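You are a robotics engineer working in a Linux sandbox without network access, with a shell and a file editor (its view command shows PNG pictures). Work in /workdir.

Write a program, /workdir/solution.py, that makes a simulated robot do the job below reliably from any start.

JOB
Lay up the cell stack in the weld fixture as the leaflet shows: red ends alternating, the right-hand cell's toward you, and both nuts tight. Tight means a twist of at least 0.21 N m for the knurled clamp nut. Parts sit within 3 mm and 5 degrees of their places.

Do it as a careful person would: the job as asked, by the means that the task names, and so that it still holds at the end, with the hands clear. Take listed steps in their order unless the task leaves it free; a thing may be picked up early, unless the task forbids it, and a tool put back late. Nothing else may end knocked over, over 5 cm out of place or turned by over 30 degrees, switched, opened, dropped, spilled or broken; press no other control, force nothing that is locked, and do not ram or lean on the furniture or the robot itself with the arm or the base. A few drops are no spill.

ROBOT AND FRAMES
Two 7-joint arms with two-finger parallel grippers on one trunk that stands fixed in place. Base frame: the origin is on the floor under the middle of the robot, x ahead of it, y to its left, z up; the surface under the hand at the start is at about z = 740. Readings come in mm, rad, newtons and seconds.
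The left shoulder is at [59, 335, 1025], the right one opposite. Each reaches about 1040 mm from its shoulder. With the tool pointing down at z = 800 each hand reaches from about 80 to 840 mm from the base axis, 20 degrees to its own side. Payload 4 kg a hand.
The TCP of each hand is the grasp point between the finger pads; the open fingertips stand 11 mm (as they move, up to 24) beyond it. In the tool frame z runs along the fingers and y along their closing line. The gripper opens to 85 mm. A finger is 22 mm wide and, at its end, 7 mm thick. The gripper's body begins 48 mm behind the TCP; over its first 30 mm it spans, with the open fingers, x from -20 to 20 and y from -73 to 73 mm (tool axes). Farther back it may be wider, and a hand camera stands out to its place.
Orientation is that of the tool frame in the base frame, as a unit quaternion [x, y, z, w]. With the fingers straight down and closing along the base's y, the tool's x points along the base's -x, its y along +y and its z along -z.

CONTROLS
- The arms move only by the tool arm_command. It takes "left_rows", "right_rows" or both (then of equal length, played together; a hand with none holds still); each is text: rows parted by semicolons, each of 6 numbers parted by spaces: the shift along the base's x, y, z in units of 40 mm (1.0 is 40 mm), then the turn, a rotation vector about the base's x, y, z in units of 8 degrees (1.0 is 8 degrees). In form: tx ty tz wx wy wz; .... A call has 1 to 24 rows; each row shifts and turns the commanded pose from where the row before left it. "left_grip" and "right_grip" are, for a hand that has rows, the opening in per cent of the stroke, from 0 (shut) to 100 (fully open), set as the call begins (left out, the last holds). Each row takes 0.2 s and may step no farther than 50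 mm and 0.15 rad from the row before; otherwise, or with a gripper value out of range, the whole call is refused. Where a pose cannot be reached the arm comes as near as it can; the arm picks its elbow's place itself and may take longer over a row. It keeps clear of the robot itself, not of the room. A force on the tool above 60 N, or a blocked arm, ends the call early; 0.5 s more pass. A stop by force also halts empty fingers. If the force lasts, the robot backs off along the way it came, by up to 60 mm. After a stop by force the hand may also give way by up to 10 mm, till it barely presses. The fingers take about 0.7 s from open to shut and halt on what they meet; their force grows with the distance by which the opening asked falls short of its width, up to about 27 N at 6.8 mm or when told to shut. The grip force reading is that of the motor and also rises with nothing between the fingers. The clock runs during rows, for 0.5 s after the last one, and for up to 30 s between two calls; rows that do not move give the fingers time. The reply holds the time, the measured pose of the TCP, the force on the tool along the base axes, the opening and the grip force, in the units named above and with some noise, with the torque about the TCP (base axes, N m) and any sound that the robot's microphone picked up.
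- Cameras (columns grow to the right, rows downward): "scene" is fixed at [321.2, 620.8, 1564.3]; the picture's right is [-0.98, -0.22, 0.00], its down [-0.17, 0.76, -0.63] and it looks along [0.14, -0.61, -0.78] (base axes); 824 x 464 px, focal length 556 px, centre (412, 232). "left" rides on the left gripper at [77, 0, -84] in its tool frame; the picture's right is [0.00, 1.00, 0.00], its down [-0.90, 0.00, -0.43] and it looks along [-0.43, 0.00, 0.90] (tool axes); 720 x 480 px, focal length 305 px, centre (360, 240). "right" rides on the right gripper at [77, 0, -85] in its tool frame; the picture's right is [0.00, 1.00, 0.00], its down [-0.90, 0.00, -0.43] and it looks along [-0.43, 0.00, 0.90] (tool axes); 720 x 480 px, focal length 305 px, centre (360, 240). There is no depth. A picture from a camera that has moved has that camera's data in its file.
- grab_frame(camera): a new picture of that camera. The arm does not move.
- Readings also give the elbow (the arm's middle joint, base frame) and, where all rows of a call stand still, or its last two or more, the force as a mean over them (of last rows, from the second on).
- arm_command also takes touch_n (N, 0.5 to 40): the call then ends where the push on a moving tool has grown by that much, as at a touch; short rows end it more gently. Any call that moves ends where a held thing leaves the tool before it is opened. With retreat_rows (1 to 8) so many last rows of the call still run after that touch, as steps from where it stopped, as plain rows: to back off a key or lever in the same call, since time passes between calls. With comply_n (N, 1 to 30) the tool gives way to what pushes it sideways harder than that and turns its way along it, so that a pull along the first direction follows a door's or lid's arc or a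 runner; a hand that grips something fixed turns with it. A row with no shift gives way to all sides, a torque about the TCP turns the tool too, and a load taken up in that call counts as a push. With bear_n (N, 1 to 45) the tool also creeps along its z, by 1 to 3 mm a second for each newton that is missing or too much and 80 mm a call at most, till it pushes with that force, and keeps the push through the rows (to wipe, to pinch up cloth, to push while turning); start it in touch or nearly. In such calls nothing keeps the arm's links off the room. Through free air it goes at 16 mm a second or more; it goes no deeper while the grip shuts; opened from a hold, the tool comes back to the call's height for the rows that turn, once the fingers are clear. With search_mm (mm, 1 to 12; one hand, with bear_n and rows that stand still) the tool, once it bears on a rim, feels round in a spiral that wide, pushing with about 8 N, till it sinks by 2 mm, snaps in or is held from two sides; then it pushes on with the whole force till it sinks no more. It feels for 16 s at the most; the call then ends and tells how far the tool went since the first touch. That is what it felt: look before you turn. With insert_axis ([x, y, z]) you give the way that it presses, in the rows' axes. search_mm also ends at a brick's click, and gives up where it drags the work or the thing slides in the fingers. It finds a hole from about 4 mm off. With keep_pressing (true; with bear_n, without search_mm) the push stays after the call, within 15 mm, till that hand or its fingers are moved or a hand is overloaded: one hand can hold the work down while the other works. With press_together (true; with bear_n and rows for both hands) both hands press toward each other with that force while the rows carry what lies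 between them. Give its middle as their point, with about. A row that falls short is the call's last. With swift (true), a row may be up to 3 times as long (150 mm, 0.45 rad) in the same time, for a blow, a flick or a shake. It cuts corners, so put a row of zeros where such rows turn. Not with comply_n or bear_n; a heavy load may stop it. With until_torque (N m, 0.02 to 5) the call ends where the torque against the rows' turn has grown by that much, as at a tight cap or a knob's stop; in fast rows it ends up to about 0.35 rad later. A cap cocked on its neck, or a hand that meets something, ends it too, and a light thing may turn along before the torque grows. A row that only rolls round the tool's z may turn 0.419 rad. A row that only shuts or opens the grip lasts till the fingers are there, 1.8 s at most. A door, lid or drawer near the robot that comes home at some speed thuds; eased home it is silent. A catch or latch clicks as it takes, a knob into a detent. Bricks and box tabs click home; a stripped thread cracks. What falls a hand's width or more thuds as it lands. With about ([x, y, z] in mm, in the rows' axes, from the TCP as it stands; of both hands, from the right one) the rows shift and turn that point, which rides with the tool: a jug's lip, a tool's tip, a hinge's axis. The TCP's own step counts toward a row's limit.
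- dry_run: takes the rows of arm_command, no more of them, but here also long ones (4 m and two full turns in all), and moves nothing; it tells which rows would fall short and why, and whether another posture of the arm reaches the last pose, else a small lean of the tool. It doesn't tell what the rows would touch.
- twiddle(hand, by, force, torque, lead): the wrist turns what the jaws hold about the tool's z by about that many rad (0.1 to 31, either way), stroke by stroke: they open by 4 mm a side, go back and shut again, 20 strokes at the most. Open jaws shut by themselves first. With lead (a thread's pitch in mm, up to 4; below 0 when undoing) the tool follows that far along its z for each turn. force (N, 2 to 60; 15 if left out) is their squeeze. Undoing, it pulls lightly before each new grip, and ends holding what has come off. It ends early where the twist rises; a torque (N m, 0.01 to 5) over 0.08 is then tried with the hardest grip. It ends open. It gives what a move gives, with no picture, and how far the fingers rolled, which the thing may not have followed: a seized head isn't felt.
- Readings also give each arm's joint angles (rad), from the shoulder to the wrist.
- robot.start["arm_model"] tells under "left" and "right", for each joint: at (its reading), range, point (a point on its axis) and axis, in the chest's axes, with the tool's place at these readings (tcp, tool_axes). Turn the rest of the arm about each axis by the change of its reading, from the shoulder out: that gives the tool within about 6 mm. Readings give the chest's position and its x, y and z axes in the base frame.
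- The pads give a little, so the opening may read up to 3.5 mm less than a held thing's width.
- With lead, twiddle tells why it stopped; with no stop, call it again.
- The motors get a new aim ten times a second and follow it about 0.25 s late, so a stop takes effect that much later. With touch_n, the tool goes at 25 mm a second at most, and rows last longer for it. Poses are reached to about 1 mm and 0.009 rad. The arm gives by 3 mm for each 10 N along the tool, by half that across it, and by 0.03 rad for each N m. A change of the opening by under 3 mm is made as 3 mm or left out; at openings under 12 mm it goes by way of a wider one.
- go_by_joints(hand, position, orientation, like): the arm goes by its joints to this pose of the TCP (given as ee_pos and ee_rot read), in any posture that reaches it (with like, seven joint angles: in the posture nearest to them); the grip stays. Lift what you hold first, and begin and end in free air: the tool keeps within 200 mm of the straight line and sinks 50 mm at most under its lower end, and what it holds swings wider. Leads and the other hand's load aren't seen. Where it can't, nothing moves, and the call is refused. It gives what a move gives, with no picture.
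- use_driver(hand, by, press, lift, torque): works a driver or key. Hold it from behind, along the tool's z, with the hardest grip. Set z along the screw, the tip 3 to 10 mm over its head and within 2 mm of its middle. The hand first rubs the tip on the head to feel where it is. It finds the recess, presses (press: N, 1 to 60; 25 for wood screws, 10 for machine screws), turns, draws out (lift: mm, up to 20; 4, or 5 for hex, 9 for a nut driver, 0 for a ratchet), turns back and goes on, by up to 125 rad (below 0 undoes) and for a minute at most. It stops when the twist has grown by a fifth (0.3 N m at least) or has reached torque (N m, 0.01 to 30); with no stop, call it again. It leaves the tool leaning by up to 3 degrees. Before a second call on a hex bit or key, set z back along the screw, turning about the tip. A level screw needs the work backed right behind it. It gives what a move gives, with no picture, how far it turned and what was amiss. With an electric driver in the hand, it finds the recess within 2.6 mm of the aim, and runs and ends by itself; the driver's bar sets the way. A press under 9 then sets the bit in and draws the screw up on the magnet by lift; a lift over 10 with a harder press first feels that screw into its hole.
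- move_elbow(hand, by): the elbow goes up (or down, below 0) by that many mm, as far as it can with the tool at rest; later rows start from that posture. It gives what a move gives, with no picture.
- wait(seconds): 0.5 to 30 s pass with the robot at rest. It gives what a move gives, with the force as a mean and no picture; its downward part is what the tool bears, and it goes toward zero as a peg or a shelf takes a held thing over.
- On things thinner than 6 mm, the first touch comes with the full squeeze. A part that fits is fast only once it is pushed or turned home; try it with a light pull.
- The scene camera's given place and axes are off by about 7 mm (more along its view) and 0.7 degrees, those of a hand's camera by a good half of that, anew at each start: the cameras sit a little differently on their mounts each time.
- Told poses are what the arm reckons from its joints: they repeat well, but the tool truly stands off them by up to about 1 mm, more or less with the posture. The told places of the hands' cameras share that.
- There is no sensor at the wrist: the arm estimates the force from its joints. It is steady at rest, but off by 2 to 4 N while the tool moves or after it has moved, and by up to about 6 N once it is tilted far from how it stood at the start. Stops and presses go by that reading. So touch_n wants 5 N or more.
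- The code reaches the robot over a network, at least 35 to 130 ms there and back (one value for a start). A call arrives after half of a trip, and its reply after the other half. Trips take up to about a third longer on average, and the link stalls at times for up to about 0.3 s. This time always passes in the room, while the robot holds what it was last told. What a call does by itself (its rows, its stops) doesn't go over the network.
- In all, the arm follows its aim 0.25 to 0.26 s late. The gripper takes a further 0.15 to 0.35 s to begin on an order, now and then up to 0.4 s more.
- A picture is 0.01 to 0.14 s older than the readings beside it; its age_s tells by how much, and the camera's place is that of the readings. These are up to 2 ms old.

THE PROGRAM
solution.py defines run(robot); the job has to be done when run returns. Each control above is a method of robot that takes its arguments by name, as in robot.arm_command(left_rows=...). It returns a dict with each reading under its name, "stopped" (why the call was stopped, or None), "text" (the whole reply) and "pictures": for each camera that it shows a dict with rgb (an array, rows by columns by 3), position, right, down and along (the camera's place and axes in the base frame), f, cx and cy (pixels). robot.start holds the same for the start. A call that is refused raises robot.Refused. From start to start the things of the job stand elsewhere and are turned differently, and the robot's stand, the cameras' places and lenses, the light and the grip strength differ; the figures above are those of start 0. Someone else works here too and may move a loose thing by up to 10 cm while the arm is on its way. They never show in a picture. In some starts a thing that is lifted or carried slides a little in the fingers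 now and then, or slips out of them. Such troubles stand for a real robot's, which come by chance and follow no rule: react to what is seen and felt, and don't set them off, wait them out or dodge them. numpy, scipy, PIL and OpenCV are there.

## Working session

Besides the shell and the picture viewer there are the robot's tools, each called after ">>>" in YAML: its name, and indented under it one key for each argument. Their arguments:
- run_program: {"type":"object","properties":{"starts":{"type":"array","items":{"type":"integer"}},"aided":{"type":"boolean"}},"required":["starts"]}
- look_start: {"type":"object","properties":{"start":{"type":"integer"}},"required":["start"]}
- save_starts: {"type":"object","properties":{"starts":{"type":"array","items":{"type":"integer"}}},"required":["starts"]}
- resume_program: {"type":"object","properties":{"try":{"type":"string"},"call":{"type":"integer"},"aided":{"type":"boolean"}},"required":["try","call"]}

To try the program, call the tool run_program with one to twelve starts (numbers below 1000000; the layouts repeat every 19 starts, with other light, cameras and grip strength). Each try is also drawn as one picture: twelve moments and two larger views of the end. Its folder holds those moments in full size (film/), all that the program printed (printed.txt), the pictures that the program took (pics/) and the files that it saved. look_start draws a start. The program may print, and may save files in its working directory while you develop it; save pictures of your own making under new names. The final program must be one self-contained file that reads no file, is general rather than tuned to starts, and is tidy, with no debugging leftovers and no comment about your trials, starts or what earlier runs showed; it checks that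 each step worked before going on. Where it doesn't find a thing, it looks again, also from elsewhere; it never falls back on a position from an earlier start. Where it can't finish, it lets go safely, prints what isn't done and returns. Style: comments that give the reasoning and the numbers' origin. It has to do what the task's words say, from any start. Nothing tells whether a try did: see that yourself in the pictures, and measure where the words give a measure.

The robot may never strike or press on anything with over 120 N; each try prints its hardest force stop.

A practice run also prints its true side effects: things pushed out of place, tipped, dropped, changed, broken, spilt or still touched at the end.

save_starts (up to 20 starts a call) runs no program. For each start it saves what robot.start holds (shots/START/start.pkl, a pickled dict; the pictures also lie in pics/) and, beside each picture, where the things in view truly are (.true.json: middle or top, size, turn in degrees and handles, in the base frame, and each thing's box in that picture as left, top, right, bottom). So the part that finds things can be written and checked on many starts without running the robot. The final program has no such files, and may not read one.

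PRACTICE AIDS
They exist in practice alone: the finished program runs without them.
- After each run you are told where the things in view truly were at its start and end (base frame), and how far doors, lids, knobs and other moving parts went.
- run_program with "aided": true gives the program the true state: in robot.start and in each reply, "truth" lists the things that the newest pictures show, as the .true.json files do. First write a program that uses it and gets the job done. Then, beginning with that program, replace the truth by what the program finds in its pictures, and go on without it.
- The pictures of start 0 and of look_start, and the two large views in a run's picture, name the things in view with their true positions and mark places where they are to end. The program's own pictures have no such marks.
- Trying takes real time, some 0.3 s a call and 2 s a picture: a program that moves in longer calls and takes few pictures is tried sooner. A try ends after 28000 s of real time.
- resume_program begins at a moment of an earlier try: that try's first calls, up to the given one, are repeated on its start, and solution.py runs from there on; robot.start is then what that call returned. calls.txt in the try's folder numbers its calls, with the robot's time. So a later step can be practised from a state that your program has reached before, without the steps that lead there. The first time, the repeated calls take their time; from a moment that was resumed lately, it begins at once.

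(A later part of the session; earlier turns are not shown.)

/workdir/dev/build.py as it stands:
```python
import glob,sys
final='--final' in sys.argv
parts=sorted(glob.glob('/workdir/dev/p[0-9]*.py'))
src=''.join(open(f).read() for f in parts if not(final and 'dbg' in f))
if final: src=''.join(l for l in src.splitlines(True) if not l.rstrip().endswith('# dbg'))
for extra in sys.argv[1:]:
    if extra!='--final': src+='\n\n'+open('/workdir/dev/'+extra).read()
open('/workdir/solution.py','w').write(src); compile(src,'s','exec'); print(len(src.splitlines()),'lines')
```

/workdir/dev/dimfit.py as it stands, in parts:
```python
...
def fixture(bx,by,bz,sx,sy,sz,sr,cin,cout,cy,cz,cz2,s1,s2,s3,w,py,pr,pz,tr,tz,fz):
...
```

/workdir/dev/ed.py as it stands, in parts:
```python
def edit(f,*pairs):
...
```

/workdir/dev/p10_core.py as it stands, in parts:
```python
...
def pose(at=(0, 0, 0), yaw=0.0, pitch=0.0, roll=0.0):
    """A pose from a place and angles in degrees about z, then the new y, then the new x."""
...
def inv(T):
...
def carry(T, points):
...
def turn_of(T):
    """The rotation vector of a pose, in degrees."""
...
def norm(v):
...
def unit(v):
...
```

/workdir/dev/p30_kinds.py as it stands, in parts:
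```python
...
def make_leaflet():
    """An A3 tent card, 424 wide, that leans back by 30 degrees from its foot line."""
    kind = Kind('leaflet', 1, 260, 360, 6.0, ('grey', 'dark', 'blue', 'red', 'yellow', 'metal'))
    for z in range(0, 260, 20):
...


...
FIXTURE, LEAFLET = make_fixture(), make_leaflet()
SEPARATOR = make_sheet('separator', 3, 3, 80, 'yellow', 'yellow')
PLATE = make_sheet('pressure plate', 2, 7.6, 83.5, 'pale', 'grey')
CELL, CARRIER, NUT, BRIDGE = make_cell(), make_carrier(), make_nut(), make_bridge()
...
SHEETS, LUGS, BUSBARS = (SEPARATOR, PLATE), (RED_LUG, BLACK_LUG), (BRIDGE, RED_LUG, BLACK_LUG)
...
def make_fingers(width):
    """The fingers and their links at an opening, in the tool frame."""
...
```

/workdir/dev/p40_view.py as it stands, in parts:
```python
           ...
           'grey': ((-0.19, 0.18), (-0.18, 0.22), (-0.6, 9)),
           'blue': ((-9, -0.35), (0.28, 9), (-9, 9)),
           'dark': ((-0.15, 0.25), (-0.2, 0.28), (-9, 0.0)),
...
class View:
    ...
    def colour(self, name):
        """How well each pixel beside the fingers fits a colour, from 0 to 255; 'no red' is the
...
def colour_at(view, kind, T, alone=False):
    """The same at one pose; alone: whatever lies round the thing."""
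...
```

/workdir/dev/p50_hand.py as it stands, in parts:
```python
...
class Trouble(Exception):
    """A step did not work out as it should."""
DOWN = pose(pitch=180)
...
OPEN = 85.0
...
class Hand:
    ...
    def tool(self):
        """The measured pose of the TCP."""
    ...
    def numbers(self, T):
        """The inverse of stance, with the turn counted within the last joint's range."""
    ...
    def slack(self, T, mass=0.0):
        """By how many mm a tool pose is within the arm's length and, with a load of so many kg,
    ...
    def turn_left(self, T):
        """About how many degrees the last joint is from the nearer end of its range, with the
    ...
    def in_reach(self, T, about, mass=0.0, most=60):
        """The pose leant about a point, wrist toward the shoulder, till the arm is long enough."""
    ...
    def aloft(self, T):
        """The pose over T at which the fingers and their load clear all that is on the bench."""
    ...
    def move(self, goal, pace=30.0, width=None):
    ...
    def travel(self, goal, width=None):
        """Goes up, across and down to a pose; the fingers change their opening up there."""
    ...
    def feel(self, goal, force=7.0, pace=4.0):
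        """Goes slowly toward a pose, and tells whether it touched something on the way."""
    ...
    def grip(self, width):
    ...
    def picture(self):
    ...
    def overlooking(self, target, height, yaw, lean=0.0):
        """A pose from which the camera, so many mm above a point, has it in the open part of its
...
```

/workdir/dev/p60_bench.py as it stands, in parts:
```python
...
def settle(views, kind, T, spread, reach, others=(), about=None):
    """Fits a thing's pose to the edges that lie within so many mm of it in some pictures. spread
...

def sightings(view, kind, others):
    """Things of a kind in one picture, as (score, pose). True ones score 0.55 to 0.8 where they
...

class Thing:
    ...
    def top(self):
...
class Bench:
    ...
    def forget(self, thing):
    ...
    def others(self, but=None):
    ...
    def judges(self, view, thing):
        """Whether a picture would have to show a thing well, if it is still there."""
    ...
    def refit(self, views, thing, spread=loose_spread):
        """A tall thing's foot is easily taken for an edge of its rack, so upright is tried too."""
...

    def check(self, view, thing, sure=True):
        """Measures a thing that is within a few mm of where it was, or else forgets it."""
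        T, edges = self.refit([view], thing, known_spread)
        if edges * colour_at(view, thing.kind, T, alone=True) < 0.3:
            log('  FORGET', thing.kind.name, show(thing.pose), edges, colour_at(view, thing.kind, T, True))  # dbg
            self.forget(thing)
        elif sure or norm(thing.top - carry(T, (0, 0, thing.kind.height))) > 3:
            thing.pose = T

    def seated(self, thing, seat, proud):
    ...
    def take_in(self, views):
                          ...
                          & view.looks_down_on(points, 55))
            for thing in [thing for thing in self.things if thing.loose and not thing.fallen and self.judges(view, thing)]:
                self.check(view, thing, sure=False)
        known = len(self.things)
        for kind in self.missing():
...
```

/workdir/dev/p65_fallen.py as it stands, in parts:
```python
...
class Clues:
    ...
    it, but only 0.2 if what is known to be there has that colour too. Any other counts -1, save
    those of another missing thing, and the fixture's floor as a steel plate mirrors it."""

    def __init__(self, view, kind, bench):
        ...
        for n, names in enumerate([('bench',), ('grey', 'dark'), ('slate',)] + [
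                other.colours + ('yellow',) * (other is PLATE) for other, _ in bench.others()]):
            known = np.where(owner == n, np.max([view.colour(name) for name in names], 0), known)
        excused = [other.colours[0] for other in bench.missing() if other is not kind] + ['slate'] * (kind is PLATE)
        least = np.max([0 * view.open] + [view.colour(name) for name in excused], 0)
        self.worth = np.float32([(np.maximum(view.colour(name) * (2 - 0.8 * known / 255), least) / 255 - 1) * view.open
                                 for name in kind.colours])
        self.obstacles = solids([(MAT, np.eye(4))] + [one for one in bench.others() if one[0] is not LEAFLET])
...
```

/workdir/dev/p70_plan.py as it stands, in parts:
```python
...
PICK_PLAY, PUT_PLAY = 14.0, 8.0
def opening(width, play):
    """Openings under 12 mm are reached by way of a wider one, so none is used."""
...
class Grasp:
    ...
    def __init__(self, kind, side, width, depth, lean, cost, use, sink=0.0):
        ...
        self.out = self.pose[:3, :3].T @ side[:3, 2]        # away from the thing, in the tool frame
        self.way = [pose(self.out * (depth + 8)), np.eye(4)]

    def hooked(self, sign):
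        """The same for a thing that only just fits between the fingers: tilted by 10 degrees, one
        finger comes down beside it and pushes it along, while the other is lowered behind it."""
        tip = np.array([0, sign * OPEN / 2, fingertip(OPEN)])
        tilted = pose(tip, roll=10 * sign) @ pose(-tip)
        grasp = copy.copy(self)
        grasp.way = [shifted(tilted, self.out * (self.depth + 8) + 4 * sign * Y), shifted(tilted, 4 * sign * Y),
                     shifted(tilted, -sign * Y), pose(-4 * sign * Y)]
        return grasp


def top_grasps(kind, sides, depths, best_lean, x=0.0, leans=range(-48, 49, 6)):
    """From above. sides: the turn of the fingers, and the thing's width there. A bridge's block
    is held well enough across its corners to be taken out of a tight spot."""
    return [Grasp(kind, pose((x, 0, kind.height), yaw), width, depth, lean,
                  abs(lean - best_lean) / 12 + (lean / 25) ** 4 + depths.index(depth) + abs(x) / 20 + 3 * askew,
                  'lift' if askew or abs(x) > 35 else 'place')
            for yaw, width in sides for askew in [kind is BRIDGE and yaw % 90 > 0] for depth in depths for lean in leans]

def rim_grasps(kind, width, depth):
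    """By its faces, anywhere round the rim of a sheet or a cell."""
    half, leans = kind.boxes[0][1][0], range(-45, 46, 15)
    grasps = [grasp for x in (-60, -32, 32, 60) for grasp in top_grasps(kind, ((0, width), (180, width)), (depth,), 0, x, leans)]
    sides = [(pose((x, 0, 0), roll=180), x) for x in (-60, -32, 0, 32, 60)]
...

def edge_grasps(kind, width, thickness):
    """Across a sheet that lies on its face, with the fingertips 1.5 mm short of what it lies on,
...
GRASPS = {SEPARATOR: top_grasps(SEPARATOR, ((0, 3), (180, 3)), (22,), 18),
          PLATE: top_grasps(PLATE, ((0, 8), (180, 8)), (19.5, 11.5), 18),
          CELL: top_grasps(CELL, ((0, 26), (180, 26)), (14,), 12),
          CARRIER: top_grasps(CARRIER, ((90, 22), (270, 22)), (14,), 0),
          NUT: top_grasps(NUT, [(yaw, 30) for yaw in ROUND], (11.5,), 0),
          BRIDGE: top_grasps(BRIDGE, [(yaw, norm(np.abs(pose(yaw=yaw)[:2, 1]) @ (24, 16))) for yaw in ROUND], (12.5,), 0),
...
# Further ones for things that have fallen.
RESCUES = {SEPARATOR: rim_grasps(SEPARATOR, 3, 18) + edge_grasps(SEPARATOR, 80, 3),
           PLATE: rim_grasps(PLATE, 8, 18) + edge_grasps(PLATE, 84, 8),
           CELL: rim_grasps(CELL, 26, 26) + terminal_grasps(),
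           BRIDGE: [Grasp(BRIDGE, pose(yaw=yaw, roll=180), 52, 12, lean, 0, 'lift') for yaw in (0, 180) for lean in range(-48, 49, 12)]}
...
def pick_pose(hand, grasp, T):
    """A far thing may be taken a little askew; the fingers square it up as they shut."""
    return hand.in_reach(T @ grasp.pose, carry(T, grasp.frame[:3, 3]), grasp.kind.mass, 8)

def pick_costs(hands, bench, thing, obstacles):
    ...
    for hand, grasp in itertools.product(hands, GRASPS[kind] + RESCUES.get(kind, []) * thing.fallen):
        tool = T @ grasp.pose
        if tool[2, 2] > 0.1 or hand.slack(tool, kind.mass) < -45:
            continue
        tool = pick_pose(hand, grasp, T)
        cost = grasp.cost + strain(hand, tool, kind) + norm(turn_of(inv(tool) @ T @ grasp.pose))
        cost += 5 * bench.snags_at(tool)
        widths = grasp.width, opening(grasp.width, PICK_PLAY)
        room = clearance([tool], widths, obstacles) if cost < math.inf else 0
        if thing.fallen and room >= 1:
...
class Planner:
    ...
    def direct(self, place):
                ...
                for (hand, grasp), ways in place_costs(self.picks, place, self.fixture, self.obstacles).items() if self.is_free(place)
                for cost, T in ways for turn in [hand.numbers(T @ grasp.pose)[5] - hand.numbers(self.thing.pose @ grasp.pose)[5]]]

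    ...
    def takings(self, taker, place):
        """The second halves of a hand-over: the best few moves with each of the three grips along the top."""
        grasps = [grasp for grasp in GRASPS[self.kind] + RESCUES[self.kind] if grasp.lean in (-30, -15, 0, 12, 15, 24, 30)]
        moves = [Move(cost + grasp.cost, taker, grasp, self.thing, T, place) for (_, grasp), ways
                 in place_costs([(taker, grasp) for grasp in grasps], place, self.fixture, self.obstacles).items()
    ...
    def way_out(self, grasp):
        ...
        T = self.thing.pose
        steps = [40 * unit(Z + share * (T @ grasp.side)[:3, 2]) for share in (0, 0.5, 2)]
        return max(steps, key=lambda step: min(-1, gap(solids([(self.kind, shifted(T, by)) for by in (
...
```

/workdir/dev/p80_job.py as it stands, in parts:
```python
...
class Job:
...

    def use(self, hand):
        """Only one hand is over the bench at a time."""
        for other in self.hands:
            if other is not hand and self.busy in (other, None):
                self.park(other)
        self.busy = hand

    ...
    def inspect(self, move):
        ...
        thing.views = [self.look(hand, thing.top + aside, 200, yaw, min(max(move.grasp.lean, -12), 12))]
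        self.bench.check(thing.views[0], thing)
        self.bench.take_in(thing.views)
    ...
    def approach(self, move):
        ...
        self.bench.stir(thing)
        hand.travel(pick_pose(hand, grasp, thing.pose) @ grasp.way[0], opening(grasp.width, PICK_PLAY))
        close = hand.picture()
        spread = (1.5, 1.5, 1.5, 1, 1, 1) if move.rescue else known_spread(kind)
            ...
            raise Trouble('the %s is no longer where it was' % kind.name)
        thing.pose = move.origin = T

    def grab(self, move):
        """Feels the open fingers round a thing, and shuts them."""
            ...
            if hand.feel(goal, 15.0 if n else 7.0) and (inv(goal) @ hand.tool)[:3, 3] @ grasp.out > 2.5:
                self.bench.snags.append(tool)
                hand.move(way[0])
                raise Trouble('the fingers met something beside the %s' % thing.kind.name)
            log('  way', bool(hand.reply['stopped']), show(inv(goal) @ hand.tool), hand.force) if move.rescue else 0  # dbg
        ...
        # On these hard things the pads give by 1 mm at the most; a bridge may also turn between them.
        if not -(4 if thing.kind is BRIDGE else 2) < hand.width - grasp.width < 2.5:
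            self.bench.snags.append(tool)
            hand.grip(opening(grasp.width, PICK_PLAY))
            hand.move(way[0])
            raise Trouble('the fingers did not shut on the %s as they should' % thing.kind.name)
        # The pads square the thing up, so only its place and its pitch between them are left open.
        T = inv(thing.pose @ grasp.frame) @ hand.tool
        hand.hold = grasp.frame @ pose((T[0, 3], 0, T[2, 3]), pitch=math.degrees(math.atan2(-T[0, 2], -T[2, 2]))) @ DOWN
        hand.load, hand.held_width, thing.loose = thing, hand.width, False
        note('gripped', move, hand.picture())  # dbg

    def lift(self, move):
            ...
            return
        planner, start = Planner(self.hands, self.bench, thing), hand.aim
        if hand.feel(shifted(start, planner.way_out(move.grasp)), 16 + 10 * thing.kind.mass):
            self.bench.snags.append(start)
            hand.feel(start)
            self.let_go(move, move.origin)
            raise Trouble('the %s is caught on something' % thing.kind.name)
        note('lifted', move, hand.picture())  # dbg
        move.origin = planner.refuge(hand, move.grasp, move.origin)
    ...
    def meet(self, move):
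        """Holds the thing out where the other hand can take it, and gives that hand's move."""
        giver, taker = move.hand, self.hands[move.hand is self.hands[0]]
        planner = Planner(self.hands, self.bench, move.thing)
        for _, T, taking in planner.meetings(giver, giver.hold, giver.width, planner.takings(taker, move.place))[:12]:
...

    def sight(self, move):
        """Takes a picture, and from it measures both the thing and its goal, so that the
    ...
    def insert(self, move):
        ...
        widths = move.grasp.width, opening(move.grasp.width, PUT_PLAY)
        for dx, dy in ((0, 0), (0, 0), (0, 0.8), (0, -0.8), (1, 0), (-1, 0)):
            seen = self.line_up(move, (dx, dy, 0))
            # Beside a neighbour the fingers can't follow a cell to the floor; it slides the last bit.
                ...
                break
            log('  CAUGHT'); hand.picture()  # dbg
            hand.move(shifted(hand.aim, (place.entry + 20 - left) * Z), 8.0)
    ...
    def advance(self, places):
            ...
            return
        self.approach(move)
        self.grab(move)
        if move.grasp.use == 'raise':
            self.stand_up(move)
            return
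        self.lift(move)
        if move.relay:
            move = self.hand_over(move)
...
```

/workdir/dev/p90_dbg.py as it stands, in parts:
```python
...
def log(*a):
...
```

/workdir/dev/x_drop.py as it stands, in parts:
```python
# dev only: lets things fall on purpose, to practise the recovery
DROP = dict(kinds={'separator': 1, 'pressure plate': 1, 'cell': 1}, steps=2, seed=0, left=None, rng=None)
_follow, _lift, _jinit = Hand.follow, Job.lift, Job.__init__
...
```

```bash
cd /workdir/dev; cat ed.py; cp -r /workdir/dev /workdir/bak/d 2>/dev/null; python3 - <<'E'
from ed import edit
edit('p40_view.py',("'blue': ((-9, -0.35), (0.28, 9), (-9, 9)),","'blue': ((-9, -0.05), (0.2, 9), (-9, 9)),"))
edit('p30_kinds.py',("6.0, ('grey', 'dark', 'blue', 'red', 'yellow', 'metal'))","6.0, ('grey',))"))
edit('p65_fallen.py',
("""    those of another missing thing, and the fixture's floor as a steel plate mirrors it.\"\"\"
""","""    those of another missing thing, and the fixture's floor as a steel plate mirrors it. The
    leaflet shows all the parts, so it counts for none.\"\"\"
"""),
("""                other.colours + ('yellow',) * (other is PLATE) for other, _ in bench.others()]):
            known = np.where(owner == n, np.max([view.colour(name) for name in names], 0), known)
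""","""                other.colours + ('yellow',) * (other is PLATE) for other, _ in bench.others()]):
            known = np.where(owner == n, np.max([view.colour(name) for name in names], 0), known)
        printed = np.isin(owner, [n for n, thing in enumerate(bench.things, 3) if thing.kind is LEAFLET])
        value = np.where(printed, 1, 2 - 0.8 * known / 255)
"""),
("""np.float32([(np.maximum(view.colour(name) * (2 - 0.8 * known / 255), least) / 255 - 1) * view.open
                                 for name in kind.colours])""","""np.float32([(np.maximum(view.colour(name) * value, least) / 255 - 1) * view.open for name in kind.colours])"""))
edit('p60_bench.py',
('''    def check(self, view, thing, sure=True):
        """Measures a thing that is within a few mm of where it was, or else forgets it."""
        T, edges = self.refit([view], thing, known_spread)
        if edges * colour_at(view, thing.kind, T, alone=True) < 0.3:
            log('  FORGET', thing.kind.name, show(thing.pose), edges, colour_at(view, thing.kind, T, True))  # dbg
            self.forget(thing)
        elif sure or norm(thing.top - carry(T, (0, 0, thing.kind.height))) > 3:
            thing.pose = T
''','''    def check(self, views, thing, close=False):
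        """Measures a thing that is within a few mm of where it was, or else forgets it. Unless the
        look is a close one, it has to be plainly gone for that, as a fallen thing may half hide it."""
        scores = []
        for view in views:
            T, edges = self.refit([view], thing, known_spread)
            scores.append(edges * colour_at(view, thing.kind, T, alone=True))
            if scores[-1] > 0.3:
                if close or norm(thing.top - carry(T, (0, 0, thing.kind.height))) > 3:
                    thing.pose = T
                return
        if close or max(scores, default=1) < 0.12:
            log('  FORGET', thing.kind.name, show(thing.pose), np.array(scores), close)  # dbg
            self.forget(thing)
'''),
('''            for thing in [thing for thing in self.things if thing.loose and not thing.fallen and self.judges(view, thing)]:
                self.check(view, thing, sure=False)
''','''        for thing in [thing for thing in self.things if thing.loose and not thing.fallen]:
            self.check([view for view in views if self.judges(view, thing)], thing)
'''),
('''def sightings(view, kind, others):''','''def side_pose(view, kind, T, frame, fingers):
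    """The same from a picture of the thing's side, in which it is found however far it has slid."""
    fits = []
    for x, z, pitch in sorted(itertools.product((0, -12, 12), (0, -10, 10), range(-30, 31, 10)), key=norm):
        start = T @ frame @ pose((x, 0, z), pitch=pitch)
        slid, (edges,) = settle([view], kind, start @ inv(frame), (6, 1, 6, 0.3, 6, 0.3), 8, fingers, start)
        fits.append((edges, slid))
        if edges > 0.6:
            break
    log('  side', ' '.join('%.2f' % s for s, _ in fits))  # dbg
    edges, slid = max(fits, key=lambda one: one[0])
    return slid if edges > 0.3 else T


def sightings(view, kind, others):'''))
edit('p70_plan.py',
('''        self.way = [pose(self.out * (depth + 8)), np.eye(4)]
''','''        self.way = [pose(self.out * (depth + 8)), np.eye(4)]
        self.pick, self.span = self.pose, width             # the same while the thing still lies

    def squared(self, hold):
        """The pads square a thing up, so of the tool's pose on it only the place and the pitch
        in their plane are left open."""
        T = inv(self.frame) @ hold
        return self.frame @ pose((T[0, 3], 0, T[2, 3]), pitch=math.degrees(math.atan2(-T[0, 2], -T[2, 2]))) @ DOWN

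    def slanted(self, roll):
        """The same for a sheet that leans too far for the fingers to get in line with it. They
        straddle its rim at an angle, and it swings into line between them as it is lifted."""
        cosine, across = math.cos(math.radians(roll)), self.depth * math.tan(math.radians(roll))
        grasp = copy.copy(self)
        grasp.pick = self.side @ pose(roll=roll) @ pose(-across / 2 * Y) @ inv(self.side) @ self.pose
        grasp.span, grasp.cost = abs(across) + self.width / cosine, self.cost + 1 + (roll / 30) ** 2
        return grasp
'''),
('''def rim_grasps(kind, width, depth):''','''def rim_grasps(kind, width, depth, leans=range(-45, 46, 15)):'''),
('''    half, leans = kind.boxes[0][1][0], range(-45, 46, 15)
''','''    half = kind.boxes[0][1][0]
'''),
('''def edge_grasps(kind, width, thickness):''','''def slanted_grasps(kind, width):
    return [grasp.slanted(a * roll) for grasp in rim_grasps(kind, width, 14, (-15, 0, 15)) for a in (-1, 1) for roll in (20, 35, 50)]


def edge_grasps(kind, width, thickness):'''),
('''rim_grasps(SEPARATOR, 3, 18) + edge_grasps''','''rim_grasps(SEPARATOR, 3, 18) + slanted_grasps(SEPARATOR, 3) + edge_grasps'''),
('''rim_grasps(PLATE, 8, 18) + edge_grasps''','''rim_grasps(PLATE, 8, 18) + slanted_grasps(PLATE, 8) + edge_grasps'''),
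('''hand.in_reach(T @ grasp.pose, carry''','''hand.in_reach(T @ grasp.pick, carry'''),
('''        tool = T @ grasp.pose
        if tool[2, 2] > 0.1 or hand.slack(tool, kind.mass) < -45:''','''        tool = T @ grasp.pick
        if tool[2, 2] > (0.1 if grasp.pick is grasp.pose else -0.7) or hand.slack(tool, kind.mass) < -45:'''),
('''norm(turn_of(inv(tool) @ T @ grasp.pose))
''','''norm(turn_of(inv(tool) @ T @ grasp.pick))
'''),
('''        widths = grasp.width, opening(grasp.width, PICK_PLAY)
        room''','''        widths = grasp.width, opening(grasp.span, PICK_PLAY)
        room'''),
('''hand.numbers(self.thing.pose @ grasp.pose)[5]]]''','''hand.numbers(self.thing.pose @ grasp.pick)[5]]]'''),
('''        grasps = [grasp for grasp in GRASPS[self.kind] + RESCUES[self.kind] if grasp.lean in (-30, -15, 0, 12, 15, 24, 30)]''',
'''        grasps = [grasp for grasp in GRASPS[self.kind] + RESCUES[self.kind]
                  if grasp.pick is grasp.pose and grasp.lean in (-30, -15, 0, 12, 15, 24, 30)]'''),
('''"""The second halves of a hand-over: the best few moves with each of the three grips along the top."""''','''"""The second halves of a hand-over, best first."""'''),
('''steps = [40 * unit(Z''','''steps = [50 * unit(Z'''))
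edit('p80_job.py',
('''self.bench.check(thing.views[0], thing)''','''self.bench.check(thing.views, thing, close=True)'''),
('''grasp.way[0], opening(grasp.width, PICK_PLAY))
''','''grasp.way[0], opening(grasp.span, PICK_PLAY))
'''),
('''                self.bench.snags.append(tool)
                hand.move(way[0])
''','''                hand.move(way[0])
'''),
('''        if not -(4 if thing.kind is BRIDGE else 2) < hand.width - grasp.width < 2.5:
            self.bench.snags.append(tool)
            hand.grip(opening(grasp.width, PICK_PLAY))
            hand.move(way[0])
            raise Trouble('the fingers did not shut on the %s as they should' % thing.kind.name)
        # The pads square the thing up, so only its place and its pitch between them are left open.
        T = inv(thing.pose @ grasp.frame) @ hand.tool
        hand.hold = grasp.frame @ pose((T[0, 3], 0, T[2, 3]), pitch=math.degrees(math.atan2(-T[0, 2], -T[2, 2]))) @ DOWN
        hand.load, hand.held_width, thing.loose = thing, hand.width, False
        note('gripped', move, hand.picture())  # dbg
''','''        if not grasp.width - (4 if thing.kind is BRIDGE else 2) < hand.width < grasp.span + 2.5:
            self.back_out(move)
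            raise Trouble('the fingers did not shut on the %s as they should' % thing.kind.name)
        hand.hold = grasp.squared(grasp.pose @ inv(thing.pose @ grasp.pick) @ hand.tool)
        hand.load, hand.held_width, thing.loose = thing, min(hand.width, grasp.width), False
        note('gripped', move, hand.picture()) if move.rescue else 0  # dbg

    def back_out(self, move):
        """Leaves a thing as it was, after the fingers have shut on it."""
        hand, grasp = move.hand, move.grasp
        hand.load = None
        hand.grip(opening(max(grasp.span, hand.width), PICK_PLAY))
        hand.move(hand.aim @ grasp.way[0])
'''),
('''        planner, start = Planner(self.hands, self.bench, thing), hand.aim
''','''        thing.pose = move.origin
        planner, start = Planner(self.hands, self.bench, thing), hand.aim
'''),
('''            self.bench.snags.append(start)
            hand.feel(start)
            self.let_go(move, move.origin)
''','''            hand.feel(start)
            self.back_out(move)
            thing.loose = True
'''),
('''        giver, taker = move.hand, self.hands[move.hand is self.hands[0]]
''','''        giver, taker = move.hand, self.other(move.hand)
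'''),
('''    def use(self, hand):''','''    def other(self, hand):
        return self.hands[hand is self.hands[0]]

    def use(self, hand):'''),
('''        for other in self.hands:
            if other is not hand and self.busy in (other, None):
                self.park(other)
''','''        if self.busy is not hand:
            self.park(self.other(hand))
'''),
('''    def sight(self, move):''','''    def witness(self, move):
        """Has the other hand look at a held sheet or cell from the side. Its own camera sees it
        end on, and can hardly tell how far along it is held."""
        hand, other, thing = move.hand, self.other(move.hand), move.thing
        hand.travel(hand.aloft(move.goal @ hand.hold))
        hand.picture()
        with contextlib.suppress(Trouble):
            other.travel(other.overlooking(thing.middle, 140, 250 * other.sign, 48), OPEN)
        view = other.picture()
        self.park(other)
        T = side_pose(view, thing.kind, thing.pose, move.grasp.frame, [(make_fingers(hand.width), hand.tool)])
        log('  witness', show(inv(thing.pose @ move.grasp.frame) @ T @ move.grasp.frame), 'TRUTH', true_near(view.truth, thing.kind, T))  # dbg
        note('witness', move, view, out=T)  # dbg
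        hand.hold = move.grasp.squared(inv(T) @ hand.tool)

    def sight(self, move):'''),
('''        for dx, dy in ((0, 0), (0, 0), (0, 0.8), (0, -0.8), (1, 0), (-1, 0)):
''','''        for n, (dx, dy) in enumerate(((0, 0), (0, 0), (0, 0.8), (0, -0.8), (1.2, 0), (-1.2, 0), (2.5, 0), (-2.5, 0))):
            if kind in (*SHEETS, CELL) and (n in (1, 4) or n == 0 and move.rescue):
                self.witness(move)
'''),
('''        self.approach(move)
        self.grab(move)
        if move.grasp.use == 'raise':
            self.stand_up(move)
            return
        self.lift(move)
''','''        # The try is held against this grasp till it has succeeded, so that another is chosen next.
        self.bench.snags.append(pick_pose(move.hand, move.grasp, move.thing.pose))
        self.approach(move)
        self.grab(move)
        if move.grasp.use == 'raise':
            self.stand_up(move)
            return
        self.lift(move)
        self.bench.snags.pop()
'''))
E
python3 build.py; python3 lint.py; cat > t50.py <<'E'
from t43 import *
for run,T in (('023_start9',pose((652.51,-51.62,753.86),-66.26,-0.06,56)),('023_start9',pose((644.24,-28.73,754.04),-67.58,0,56.56)),('023_start15',pose((438.46,94.14,753.84),-115.57,0,-55.52))):
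    job=job_of(run,50); th=Thing(SEPARATOR,T); job.bench.things.append(th); m=report(job,th)
    p=Planner(job.hands,job.bench,th)
    for (h,g),c in sorted(p.picks.items(),key=lambda k:k[1])[:6]: print('  ',h.side,round(c,1),gshow(g),round(g.span,1),h.numbers(T@g.pick))
    for h in job.hands:
        for y in(-63,63):
          for yaw in (230,250,270):
            W=h.overlooking(carry(job.fixture.pose,(0,y,190)),140,yaw*h.sign,48); print(h.side,yaw,(h.numbers(W)-np.r_[job.fixture.pose[:3,3],0,0,0]).round(),round(h.slack(W)),round(h.turn_left(W)),end=' | ')
          print()
E
python3 t50.py
```

```text
def edit(f,*pairs):
    s=open(f).read()
    for a,b in pairs:
        assert s.count(a)==1,(f,a,s.count(a))
        s=s.replace(a,b)
    open(f,'w').write(s)
2376 lines
unused run
unused restore
unused __getattr__
 separator (24.66 -50.31 36.23 | 56.00 -0.06 -66.12) picks 56 direct 40 ind 0 t 1.3 1.3 right 4.5 direct place side [-32   0  80   0   0   0] w 3 depth 14.0 lean 0
   right 4.1 place side [-32   0  80   0   0   0] w 3 depth 14.0 lean 0 13.5 [579.77 -48.59 809.73   8.4  -19.25 -66.25]
   left 4.2 place side [-32   0  80   0   0 180] w 3 depth 14.0 lean 0 13.5 [579.77 -48.59 809.73   8.4  -19.25 113.75]
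   right 4.4 place side [-32   0  80   0   0 180] w 3 depth 14.0 lean 0 13.5 [ 579.77  -48.59  809.73    8.4   -19.25 -246.25]
   right 4.9 lift side [60  0 80  0  0  0] w 3 depth 18.0 lean 0 3 [ 611.32 -135.23  802.06   22.51  -51.28  -66.23]
   left 5.0 lift side [ 60   0  80   0   0 180] w 3 depth 18.0 lean 0 3 [ 611.32 -135.23  802.06   22.51  -51.28  113.77]
   right 5.2 lift side [ 60   0  80   0   0 180] w 3 depth 18.0 lean 0 3 [ 611.32 -135.23  802.06   22.51  -51.28 -246.23]
right 230 [  48. -200.  337.   43.   15. -236.] 2 93 | right 250 [  48. -206.  331.   45.   15. -250.] 6 81 | right 270 [  -0. -214.  331.   48.    0. -270.] 113 85 | 
right 230 [  50.  -78.  332.   45.   16. -237.] 7 87 | right 250 [  52.  -79.  331.   45.   16. -250.] 4 73 | right 270 [   0.  -88.  331.   48.    0. -270.] 125 78 | 
left 230 [ 50.  79. 331. -45.  16. 237.] 5 85 | left 250 [ 51.  79. 331. -45.  16. 250.] 3 71 | left 270 [ -0.  88. 331. -48.   0. 270.] 124 76 | 
left 230 [ 48. 201. 336. -43.  15. 236.] 4 92 | left 250 [ 52. 205. 331. -45.  16. 250.] 1 78 | left 270 [  0. 214. 331. -48.   0. 270.] 118 84 | 
 separator (15.84 -26.84 36.08 | 56.56 0.00 -67.44) picks 50 direct 52 ind 0 t 1.3 1.4 right 4.5 direct place side [-32   0  80   0   0   0] w 3 depth 14.0 lean 0
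   right 4.1 place side [-32   0  80   0   0   0] w 3 depth 14.0 lean 0 13.5 [571.11 -24.28 809.3    8.22 -19.93 -67.58]
   left 4.2 place side [-32   0  80   0   0 180] w 3 depth 14.0 lean 0 13.5 [571.11 -24.28 809.3    8.22 -19.93 112.42]
   right 4.4 place side [-32   0  80   0   0 180] w 3 depth 14.0 lean 0 13.5 [ 571.11  -24.28  809.3     8.22  -19.93 -247.58]
   right 5.5 place side [-32   0  80   0   0   0] w 3 depth 14.0 lean 0 21.4 [576.92 -21.89 809.09   2.5   -6.06 -67.58]
   right 5.5 lift side [-60   0  80   0   0   0] w 3 depth 14.0 lean 0 13.5 [560.43   1.6  809.3    8.22 -19.93 -67.58]
   right 5.5 place side [-32   0  80   0   0   0] w 3 depth 14.0 lean 15 13.5 [568.47 -19.84 811.19  -6.16 -25.32 -70.45]
right 230 [  48. -200.  337.   43.   15. -236.] 2 93 | right 250 [  48. -206.  331.   45.   15. -250.] 6 81 | right 270 [  -0. -214.  331.   48.    0. -270.] 113 85 | 
right 230 [  50.  -78.  332.   45.   16. -237.] 7 87 | right 250 [  52.  -79.  331.   45.   16. -250.] 4 73 | right 270 [   0.  -88.  331.   48.    0. -270.] 125 78 | 
left 230 [ 50.  79. 331. -45.  16. 237.] 5 85 | left 250 [ 51.  79. 331. -45.  16. 250.] 3 71 | left 270 [ -0.  88. 331. -48.   0. 270.] 124 76 | 
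left 230 [ 48. 201. 336. -43.  15. 236.] 4 92 | left 250 [ 52. 205. 331. -45.  16. 250.] 1 78 | left 270 [  0. 214. 331. -48.   0. 270.] 118 84 | 
 separator (20.97 46.03 36.48 | -55.52 0.00 -115.42) picks 46 direct 44 ind 0 t 4.4 2.6 left 4.5 direct place side [ 32   0  80   0   0 180] w 3 depth 14.0 lean 0
   left 4.1 place side [ 32   0  80   0   0 180] w 3 depth 14.0 lean 0 13.5 [483.18  37.27 810.29   8.86  18.51  64.43]
   right 4.2 place side [32  0 80  0  0  0] w 3 depth 14.0 lean 0 13.5 [ 483.18   37.27  810.29    8.86   18.51 -115.57]
   left 4.4 place side [32  0 80  0  0  0] w 3 depth 14.0 lean 0 13.5 [483.18  37.27 810.29   8.86  18.51 244.43]
   right 4.6 place side [ 32   0  80   0   0 180] w 3 depth 14.0 lean 0 13.5 [ 483.18   37.27  810.29    8.86   18.51 -295.57]
   left 5.5 lift side [ 60   0  80   0   0 180] w 3 depth 14.0 lean 0 13.5 [471.1   12.01 810.29   8.86  18.51  64.43]
   left 5.5 place side [ 32   0  80   0   0 180] w 3 depth 14.0 lean 0 21.4 [477.52  39.98 809.97   2.38   4.98  64.43]
right 230 [  97. -179.  331.   37.   31. -230.] 38 96 | right 250 [  51. -205.  331.   45.   16. -250.] 141 96 | right 270 [  -0. -214.  331.   48.    0. -270.] 251 94 | 
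right 230 [  97.  -53.  331.   37.   31. -230.] 24 85 | right 250 [  52.  -79.  331.   45.   16. -250.] 138 87 | right 270 [   0.  -88.  331.   48.    0. -270.] 254 83 | 
left 230 [ 97.  53. 331. -37.  31. 230.] 35 91 | left 250 [ 51.  79. 331. -45.  16. 250.] 143 92 | left 270 [ -0.  88. 331. -48.   0. 270.] 257 89 | 
left 230 [ 97. 179. 331. -37.  31. 230.] 36 101 | left 250 [ 52. 205. 331. -45.  16. 250.] 131 101 | left 270 [  0. 214. 331. -48.   0. 270.] 235 98 | 
```

```bash
cd /workdir/dev; python3 - <<'E'
from ed import edit
edit('p80_job.py',("140, 250 * other.sign, 48","140, 270 * other.sign, 48"),
("        note('gripped', move, hand.picture()) if move.rescue else 0  # dbg\n",""),
("        thing.pose = move.origin\n",""),
("log('  CAUGHT'); hand.picture()  # dbg","log('  CAUGHT')  # dbg"))
edit('p70_plan.py',("'lift' if askew or abs(x) > 35 else 'place')","'lift' if askew or abs(x) * kind.mass > 25 else 'place')"),
('''    is held well enough across its corners to be taken out of a tight spot."""''','''    is held well enough across its corners to be taken out of a tight spot, and so is a cell near one end."""'''))
edit('x_drop.py',("kinds={'separator': 1, 'pressure plate': 1, 'cell': 1}, steps=2, seed=0","kinds={'separator': 1, 'pressure plate': 1}, steps=5, seed=1"))
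E
cat t42.py | head -40; python3 build.py; python3 lint.py; python3 t42.py 90 020_start8 2>&1 | tail -12 | cut -c1-200; python3 build.py x_drop.py
```

```text
from replay import *
import sys
for run in sys.argv[2:]:
    job,f,ns=replay(run,int(sys.argv[1]),True,False)
2374 lines
unused run
unused restore
unused __getattr__
[36 68s]   new bridge busbar (486.22 120.33 739.37 | -0.11 0.04 128.49) 0.69
[36 68s]   new clamp nut (475.26 -178.15 740.87 | -0.03 -0.10 0.00) 0.6
[36 68s]   new clamp nut (475.58 47.32 740.47 | -0.07 -0.06 0.00) 0.66
[36 68s]   new red pole lug (427.50 180.44 739.53 | 0.08 0.01 5.88) 0.7
[36 68s]   new black pole lug (545.54 96.51 740.38 | -0.02 -0.02 128.03) 0.7
[36 68s]   rack [(np.float64(2.6), '(45.89 -220.28 0.00 | 0.00 0.00 0.70)'), (np.float64(1.3), '(46.65 -300.22 0.00 | 0.00 0.00 -0.03)'), (np.float64(5.5), '(45.97 -260.59 0.00 | 0.00 -0.00 0.51)')]
[36 68s]   rack [(np.float64(2.9), '(35.28 327.68 0.00 | 0.00 -0.00 -0.12)'), (np.float64(6.6), '(35.17 269.82 0.00 | -0.00 -0.00 -0.08)'), (np.float64(3.2), '(35.20 153.89 0.00 | 0.00 0.00 0.28)'), (
[36 68s]   hemmed? bridge busbar [np.float64(6.986918344823057), np.float64(10.247901376301868)]
[38 101s] STAGE bridge busbar   right cost 8.5 place side [ 0  0 20  0  0 90] w 24 depth 12.5 lean -24 (767.42 56.63 739.94 | -0.16 0.11 160.11) -> (446.68 -24.71 740.00 | 0.00 0.00 90.00)
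[40 106s]   inspect True (0.50 -0.07 0.00 | 0.01 -0.00 -0.20)
[43 110s]   hover [0.72 0.72] 1.0 (-0.43 -0.06 -0.03 | 0.01 -0.00 -0.09) (767.40 56.78 739.92 | -0.14 0.11 159.83)
[46 115s]   gripped 24.1 39.6 [0.  1.1 1. ] (0.00 0.51 0.25 | 0.12 0.15 -0.40)
2401 lines
```

>>> run_program:
  starts: [18,21,28,29,30,32]
  aided: true

```text
start 18: the program ran to its end; ended at 1465 s after 732 calls; force stops 0; side effects: none; picture: runs/024_start18/film.png
truly, at the start (base frame, mm): prismatic cell middle [417.0, 407.0, 787.0], turned -127.0 degrees; prismatic cell middle [532.0, 234.0, 793.0], turned -90.0 degrees; prismatic cell middle [532.0, 176.0, 793.0], turned -90.0 degrees; prismatic cell middle [532.0, 118.0, 793.0], turned -90.0 degrees; pressure plate middle [542.0, -245.0, 788.0], turned -90.0 degrees; pressure plate middle [542.0, -405.0, 788.0], turned -90.0 degrees; insulating separator middle [542.0, -284.0, 786.0], turned -90.0 degrees; insulating separator middle [542.0, -326.0, 786.0], turned -90.0 degrees; insulating separator middle [542.0, -364.0, 786.0], turned -90.0 degrees; busbar carrier middle [347.0, -301.0, 753.0], turned -90.0 degrees; bridge busbar middle [646.0, 360.0, 750.0], turned 66.0 degrees; bridge busbar middle [406.0, 178.0, 750.0], turned 171.0 degrees; bridge busbar middle [337.0, -65.0, 750.0], turned 83.0 degrees; black pole lug middle [289.0, 191.0, 751.0], turned 98.0 degrees; red pole lug middle [359.0, 233.0, 751.0], turned 20.0 degrees; knurled clamp nut middle [322.0, 66.0, 748.0], turned -62.0 degrees
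truly, at the end (base frame, mm): prismatic cell middle [497.0, -20.0, 801.0], turned -90.0 degrees; prismatic cell middle [497.0, -110.0, 801.0], turned 90.0 degrees; pressure plate middle [496.0, -1.0, 796.0], turned -90.0 degrees; pressure plate middle [496.0, -128.0, 796.0], turned -90.0 degrees; busbar carrier middle [497.0, -65.0, 858.0], turned -90.0 degrees; bridge busbar middle [552.0, -96.0, 859.0], turned 90.0 degrees; bridge busbar middle [553.0, -35.0, 859.0], turned 90.0 degrees; red pole lug middle [443.0, -110.0, 860.0], turned 90.0 degrees; knurled clamp nut middle [497.0, 31.0, 862.0], turned -162.0 degrees; knurled clamp nut middle [497.0, -161.0, 862.0], turned 2.0 degrees; hex key middle [522.0, 615.0, 796.0], turned 0.0 degrees; coding peg middle [422.0, 615.0, 765.0], turned -90.0 degrees; stop post middle [502.0, 670.0, 762.0], turned -90.0 degrees; stop post middle [547.0, 670.0, 762.0], turned -90.0 degrees
Trouble: the separator slipped out of the fingers
Trouble: the pressure plate slipped out of the fingers
Trouble: the black pole lug is no longer where it was
The stack is laid up and both nuts are tight.

start 21: the program ran to its end; ended at 746 s after 188 calls; force stops 0; side effects: none; picture: runs/024_start21/film.png
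truly, at the start (base frame, mm): prismatic cell middle [600.0, 392.0, 787.0], turned -77.0 degrees; prismatic cell middle [682.0, 234.0, 793.0], turned -90.0 degrees; prismatic cell middle [682.0, 176.0, 793.0], turned -90.0 degrees; prismatic cell middle [667.0, 74.0, 787.0], turned -90.0 degrees; pressure plate middle [692.0, -245.0, 788.0], turned -90.0 degrees; pressure plate middle [692.0, -405.0, 788.0], turned -90.0 degrees; insulating separator middle [692.0, -283.0, 786.0], turned -90.0 degrees; insulating separator middle [692.0, -326.0, 786.0], turned -90.0 degrees; insulating separator middle [692.0, -363.0, 786.0], turned -90.0 degrees; busbar carrier middle [495.0, -438.0, 753.0], turned -102.0 degrees; bridge busbar middle [524.0, 96.0, 750.0], turned -120.0 degrees; bridge busbar middle [466.0, 41.0, 750.0], turned 85.0 degrees; bridge busbar middle [786.0, -96.0, 750.0], turned 145.0 degrees; black pole lug middle [497.0, 201.0, 751.0], turned -24.0 degrees; red pole lug middle [455.0, 125.0, 751.0], turned -40.0 degrees; knurled clamp nut middle [515.0, -36.0, 748.0], turned -140.0 degrees
truly, at the end (base frame, mm): prismatic cell middle [600.0, 392.0, 787.0], turned -77.0 degrees; prismatic cell middle [682.0, 234.0, 793.0], turned -90.0 degrees; prismatic cell middle [682.0, 176.0, 793.0], turned -90.0 degrees; prismatic cell middle [667.0, 74.0, 787.0], turned -90.0 degrees; pressure plate middle [692.0, -245.0, 788.0], turned -90.0 degrees; pressure plate middle [692.0, -405.0, 788.0], turned -90.0 degrees; insulating separator middle [678.0, -46.0, 775.0], turned 172.0 degrees; insulating separator middle [692.0, -326.0, 786.0], turned -90.0 degrees; insulating separator middle [692.0, -363.0, 786.0], turned -90.0 degrees; busbar carrier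 middle [495.0, -438.0, 753.0], turned -102.0 degrees; bridge busbar middle [524.0, 96.0, 750.0], turned -120.0 degrees; bridge busbar middle [466.0, 41.0, 750.0], turned 85.0 degrees; bridge busbar middle [447.0, -64.0, 750.0], turned 90.0 degrees; black pole lug middle [497.0, 201.0, 751.0], turned -24.0 degrees; red pole lug middle [455.0, 125.0, 751.0], turned -40.0 degrees; knurled clamp nut middle [515.0, -36.0, 748.0], turned -140.0 degrees
Trouble: the bridge busbar is no longer where it was
Trouble: the bridge busbar is no longer where it was
Trouble: the separator slipped out of the fingers
Trouble: the separator slipped out of the fingers
Trouble: the separator could not be taken as it lay
Trouble: the separator could not be taken as it lay
Trouble: the separator could not be taken as it lay
Trouble: the separator could not be taken as it lay
Trouble: the separator could not be taken as it lay
Trouble: the separator could not be taken as it lay
Trouble: the separator could not be taken as it lay
Trouble: the separator could not be taken as it lay
Trouble: the separator could not be taken as it lay
Giving up: a step could not be finished
Not in place: middle separator, left separator, right separator, left plate, right plate, cell 3 from the right, cell 1 from the right, cell 2 from the right, cell 4 from the right, carrier, left nut, right nut, far left bridge, far right bridge, near bridge, black lug, red lug

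start 28: the program ran to its end; ended at 1786 s after 773 calls; force stops 0; side effects: none; picture: runs/024_start28/film.png
truly, at the start (base frame, mm): prismatic cell middle [664.0, 457.0, 753.0], turned 122.0 degrees; prismatic cell middle [632.0, 284.0, 793.0], turned -90.0 degrees; prismatic cell middle [632.0, 226.0, 793.0], turned -90.0 degrees; prismatic cell middle [675.0, 118.0, 787.0], turned -90.0 degrees; pressure plate middle [642.0, -195.0, 788.0], turned -90.0 degrees; pressure plate middle [642.0, -355.0, 788.0], turned -90.0 degrees; insulating separator middle [642.0, -234.0, 786.0], turned -90.0 degrees; insulating separator middle [642.0, -276.0, 786.0], turned -90.0 degrees; insulating separator middle [642.0, -314.0, 786.0], turned -90.0 degrees; busbar carrier middle [461.0, -317.0, 753.0], turned -93.0 degrees; bridge busbar middle [426.0, 340.0, 750.0], turned -16.0 degrees; bridge busbar middle [420.0, 119.0, 750.0], turned 86.0 degrees; bridge busbar middle [396.0, 4.0, 750.0], turned 94.0 degrees; black pole lug middle [438.0, 214.0, 751.0], turned 68.0 degrees; red pole lug middle [424.0, -150.0, 751.0], turned 91.0 degrees; knurled clamp nut middle [483.0, -58.0, 748.0], turned 60.0 degrees
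truly, at the end (base frame, mm): prismatic cell middle [596.0, 30.0, 801.0], turned -90.0 degrees; prismatic cell middle [596.0, 1.0, 801.0], turned 90.0 degrees; prismatic cell middle [596.0, -60.0, 801.0], turned 90.0 degrees; prismatic cell middle [596.0, -30.0, 801.0], turned -90.0 degrees; pressure plate middle [596.0, 48.0, 796.0], turned -90.0 degrees; pressure plate middle [598.0, -78.0, 796.0], turned -90.0 degrees; busbar carrier middle [597.0, -15.0, 858.0], turned -90.0 degrees; bridge busbar middle [653.0, -45.0, 859.0], turned 90.0 degrees; bridge busbar middle [653.0, 15.0, 859.0], turned 90.0 degrees; knurled clamp nut middle [597.0, -111.0, 862.0], turned 59.0 degrees; knurled clamp nut middle [597.0, 81.0, 862.0], turned -125.0 degrees
Trouble: the separator slipped out of the fingers
Trouble: the pressure plate slipped out of the fingers
Trouble: the cell could not be taken as it lay
The stack is laid up and both nuts are tight.

start 29: the program ran to its end; ended at 221 s after 89 calls; force stops 0; side effects: none; picture: runs/024_start29/film.png
truly, at the start (base frame, mm): prismatic cell middle [556.0, 338.0, 792.0], turned -127.0 degrees; prismatic cell middle [582.0, 234.0, 793.0], turned -90.0 degrees; prismatic cell middle [582.0, 176.0, 793.0], turned -90.0 degrees; prismatic cell middle [582.0, 118.0, 793.0], turned -90.0 degrees; pressure plate middle [592.0, -245.0, 788.0], turned -90.0 degrees; pressure plate middle [592.0, -405.0, 788.0], turned -90.0 degrees; insulating separator middle [592.0, -284.0, 786.0], turned -90.0 degrees; insulating separator middle [592.0, -326.0, 786.0], turned -90.0 degrees; insulating separator middle [592.0, -364.0, 786.0], turned -90.0 degrees; busbar carrier middle [407.0, -334.0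, 753.0], turned -94.0 degrees; bridge busbar middle [409.0, 332.0, 750.0], turned 128.0 degrees; bridge busbar middle [456.0, 231.0, 750.0], turned -58.0 degrees; bridge busbar middle [383.0, 102.0, 750.0], turned 43.0 degrees; black pole lug middle [390.0, 43.0, 751.0], turned -178.0 degrees; red pole lug middle [398.0, 210.0, 751.0], turned -64.0 degrees; knurled clamp nut middle [374.0, -63.0, 748.0], turned 156.0 degrees
truly, at the end (base frame, mm): prismatic cell middle [556.0, 338.0, 792.0], turned -127.0 degrees; prismatic cell middle [582.0, 234.0, 793.0], turned -90.0 degrees; prismatic cell middle [582.0, 176.0, 793.0], turned -90.0 degrees; prismatic cell middle [582.0, 118.0, 793.0], turned -90.0 degrees; pressure plate middle [592.0, -245.0, 788.0], turned -90.0 degrees; pressure plate middle [592.0, -405.0, 788.0], turned -90.0 degrees; insulating separator middle [581.0, 11.0, 778.0], turned -34.0 degrees; insulating separator middle [592.0, -326.0, 786.0], turned -90.0 degrees; insulating separator middle [592.0, -364.0, 786.0], turned -90.0 degrees; busbar carrier middle [407.0, -334.0, 753.0], turned -94.0 degrees; knurled clamp nut middle [403.0, -150.0, 748.0], turned -114.0 degrees; hex key middle [572.0, 615.0, 796.0], turned 0.0 degrees
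Trouble: the separator slipped out of the fingers
Trouble: the left arm fell short of its aim
Giving up: the separator could not be put down
Not in place: middle separator, left separator, right separator, left plate, right plate, cell 3 from the right, cell 1 from the right, cell 2 from the right, cell 4 from the right, carrier, left nut, right nut, far left bridge, far right bridge, near bridge, black lug, red lug

start 30: the program ran to its end; ended at 1017 s after 764 calls; force stops 0; side effects: none; picture: runs/024_start30/film.png
truly, at the start (base frame, mm): prismatic cell middle [682.0, 342.0, 793.0], turned -90.0 degrees; prismatic cell middle [682.0, 284.0, 793.0], turned -90.0 degrees; prismatic cell middle [682.0, 226.0, 793.0], turned -90.0 degrees; prismatic cell middle [682.0, 168.0, 793.0], turned -90.0 degrees; pressure plate middle [692.0, -195.0, 788.0], turned -90.0 degrees; pressure plate middle [692.0, -355.0, 788.0], turned -90.0 degrees; insulating separator middle [692.0, -233.0, 786.0], turned -90.0 degrees; insulating separator middle [692.0, -276.0, 786.0], turned -90.0 degrees; insulating separator middle [692.0, -313.0, 786.0], turned -90.0 degrees; busbar carrier middle [513.0, -312.0, 753.0], turned 91.0 degrees; bridge busbar middle [455.0, 409.0, 750.0], turned 163.0 degrees; bridge busbar middle [488.0, 111.0, 750.0], turned 165.0 degrees; bridge busbar middle [519.0, 459.0, 750.0], turned 75.0 degrees; black pole lug middle [567.0, 158.0, 751.0], turned 94.0 degrees; red pole lug middle [478.0, 199.0, 751.0], turned -55.0 degrees; knurled clamp nut middle [477.0, -32.0, 748.0], turned 78.0 degrees
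truly, at the end (base frame, mm): prismatic cell middle [682.0, 342.0, 793.0], turned -90.0 degrees; prismatic cell middle [682.0, 284.0, 793.0], turned -90.0 degrees; prismatic cell middle [682.0, 226.0, 793.0], turned -90.0 degrees; prismatic cell middle [682.0, 168.0, 793.0], turned -90.0 degrees; pressure plate middle [692.0, -194.0, 788.0], turned -90.0 degrees; pressure plate middle [692.0, -355.0, 788.0], turned -90.0 degrees; insulating separator middle [616.0, -71.0, 822.0], turned 28.0 degrees; insulating separator middle [692.0, -276.0, 786.0], turned -90.0 degrees; insulating separator middle [646.0, -14.0, 794.0], turned -90.0 degrees; busbar carrier middle [513.0, -312.0, 753.0], turned 91.0 degrees; bridge busbar middle [455.0, 409.0, 750.0], turned 163.0 degrees; bridge busbar middle [519.0, 459.0, 750.0], turned 75.0 degrees; black pole lug middle [567.0, 158.0, 751.0], turned 94.0 degrees; red pole lug middle [478.0, 199.0, 751.0], turned -55.0 degrees; knurled clamp nut middle [477.0, -32.0, 748.0], turned 78.0 degrees; knurled clamp nut middle [438.0, -140.0, 748.0], turned -61.0 degrees
Trouble: the separator slipped out of the fingers
Trouble: the right arm fell short of its aim
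Trouble: the right arm fell short of its aim
Trouble: the right arm fell short of its aim
Trouble: the right arm fell short of its aim
Trouble: the right arm fell short of its aim
Trouble: the right arm fell short of its aim
Trouble: the right arm fell short of its aim
Trouble: the right arm fell short of its aim
Trouble: the right arm fell short of its aim
Trouble: the separator could not be handed over
Trouble: the separator could not be handed over
Trouble: the separator could not be handed over
Giving up: a step could not be finished
Not in place: left separator, right separator, left plate, right plate, cell 3 from the right, cell 1 from the right, cell 2 from the right, cell 4 from the right, carrier, left nut, right nut, far left bridge, far right bridge, near bridge, black lug, red lug

start 32: the program ran to its end; ended at 663 s after 377 calls; force stops 0; side effects: st cell0 is still touched; picture: runs/024_start32/film.png
truly, at the start (base frame, mm): prismatic cell middle [802.0, 251.0, 787.0], turned -119.0 degrees; prismatic cell middle [632.0, 234.0, 793.0], turned -90.0 degrees; prismatic cell middle [632.0, 176.0, 793.0], turned -90.0 degrees; prismatic cell middle [632.0, 118.0, 793.0], turned -90.0 degrees; pressure plate middle [642.0, -245.0, 788.0], turned -90.0 degrees; pressure plate middle [642.0, -405.0, 788.0], turned -90.0 degrees; insulating separator middle [642.0, -284.0, 786.0], turned -90.0 degrees; insulating separator middle [642.0, -326.0, 786.0], turned -90.0 degrees; insulating separator middle [642.0, -364.0, 786.0], turned -90.0 degrees; busbar carrier middle [412.0, -383.0, 753.0], turned 100.0 degrees; bridge busbar middle [459.0, 384.0, 750.0], turned -148.0 degrees; bridge busbar middle [490.0, 244.0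, 750.0], turned 57.0 degrees; bridge busbar middle [383.0, -150.0, 750.0], turned 154.0 degrees; black pole lug middle [735.0, 22.0, 751.0], turned 18.0 degrees; red pole lug middle [440.0, -232.0, 751.0], turned 6.0 degrees; knurled clamp nut middle [401.0, 6.0, 748.0], turned -179.0 degrees
truly, at the end (base frame, mm): prismatic cell middle [801.0, 254.0, 923.0], turned -118.0 degrees; prismatic cell middle [597.0, -110.0, 801.0], turned 90.0 degrees; prismatic cell middle [597.0, -50.0, 801.0], turned 90.0 degrees; prismatic cell middle [597.0, -80.0, 801.0], turned -90.0 degrees; pressure plate middle [597.0, -1.0, 796.0], turned -90.0 degrees; pressure plate middle [596.0, -129.0, 796.0], turned -90.0 degrees; insulating separator middle [597.0, -35.0, 794.0], turned -90.0 degrees; insulating separator middle [597.0, -65.0, 794.0], turned -90.0 degrees; insulating separator middle [598.0, -95.0, 794.0], turned -90.0 degrees; busbar carrier middle [412.0, -383.0, 753.0], turned 100.0 degrees; bridge busbar middle [459.0, 384.0, 750.0], turned -148.0 degrees; bridge busbar middle [490.0, 244.0, 750.0], turned 57.0 degrees; bridge busbar middle [383.0, -150.0, 750.0], turned 154.0 degrees; black pole lug middle [396.0, -64.0, 751.0], turned 0.0 degrees; red pole lug middle [440.0, -232.0, 751.0], turned 6.0 degrees; knurled clamp nut middle [401.0, 6.0, 748.0], turned -179.0 degrees
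Trouble: the separator slipped out of the fingers
Trouble: the pressure plate slipped out of the fingers
Trouble: the left arm fell short of its aim
Giving up: the cell could not be put down
Not in place: cell 4 from the right, carrier, left nut, right nut, far left bridge, far right bridge, near bridge, black lug, red lug
```

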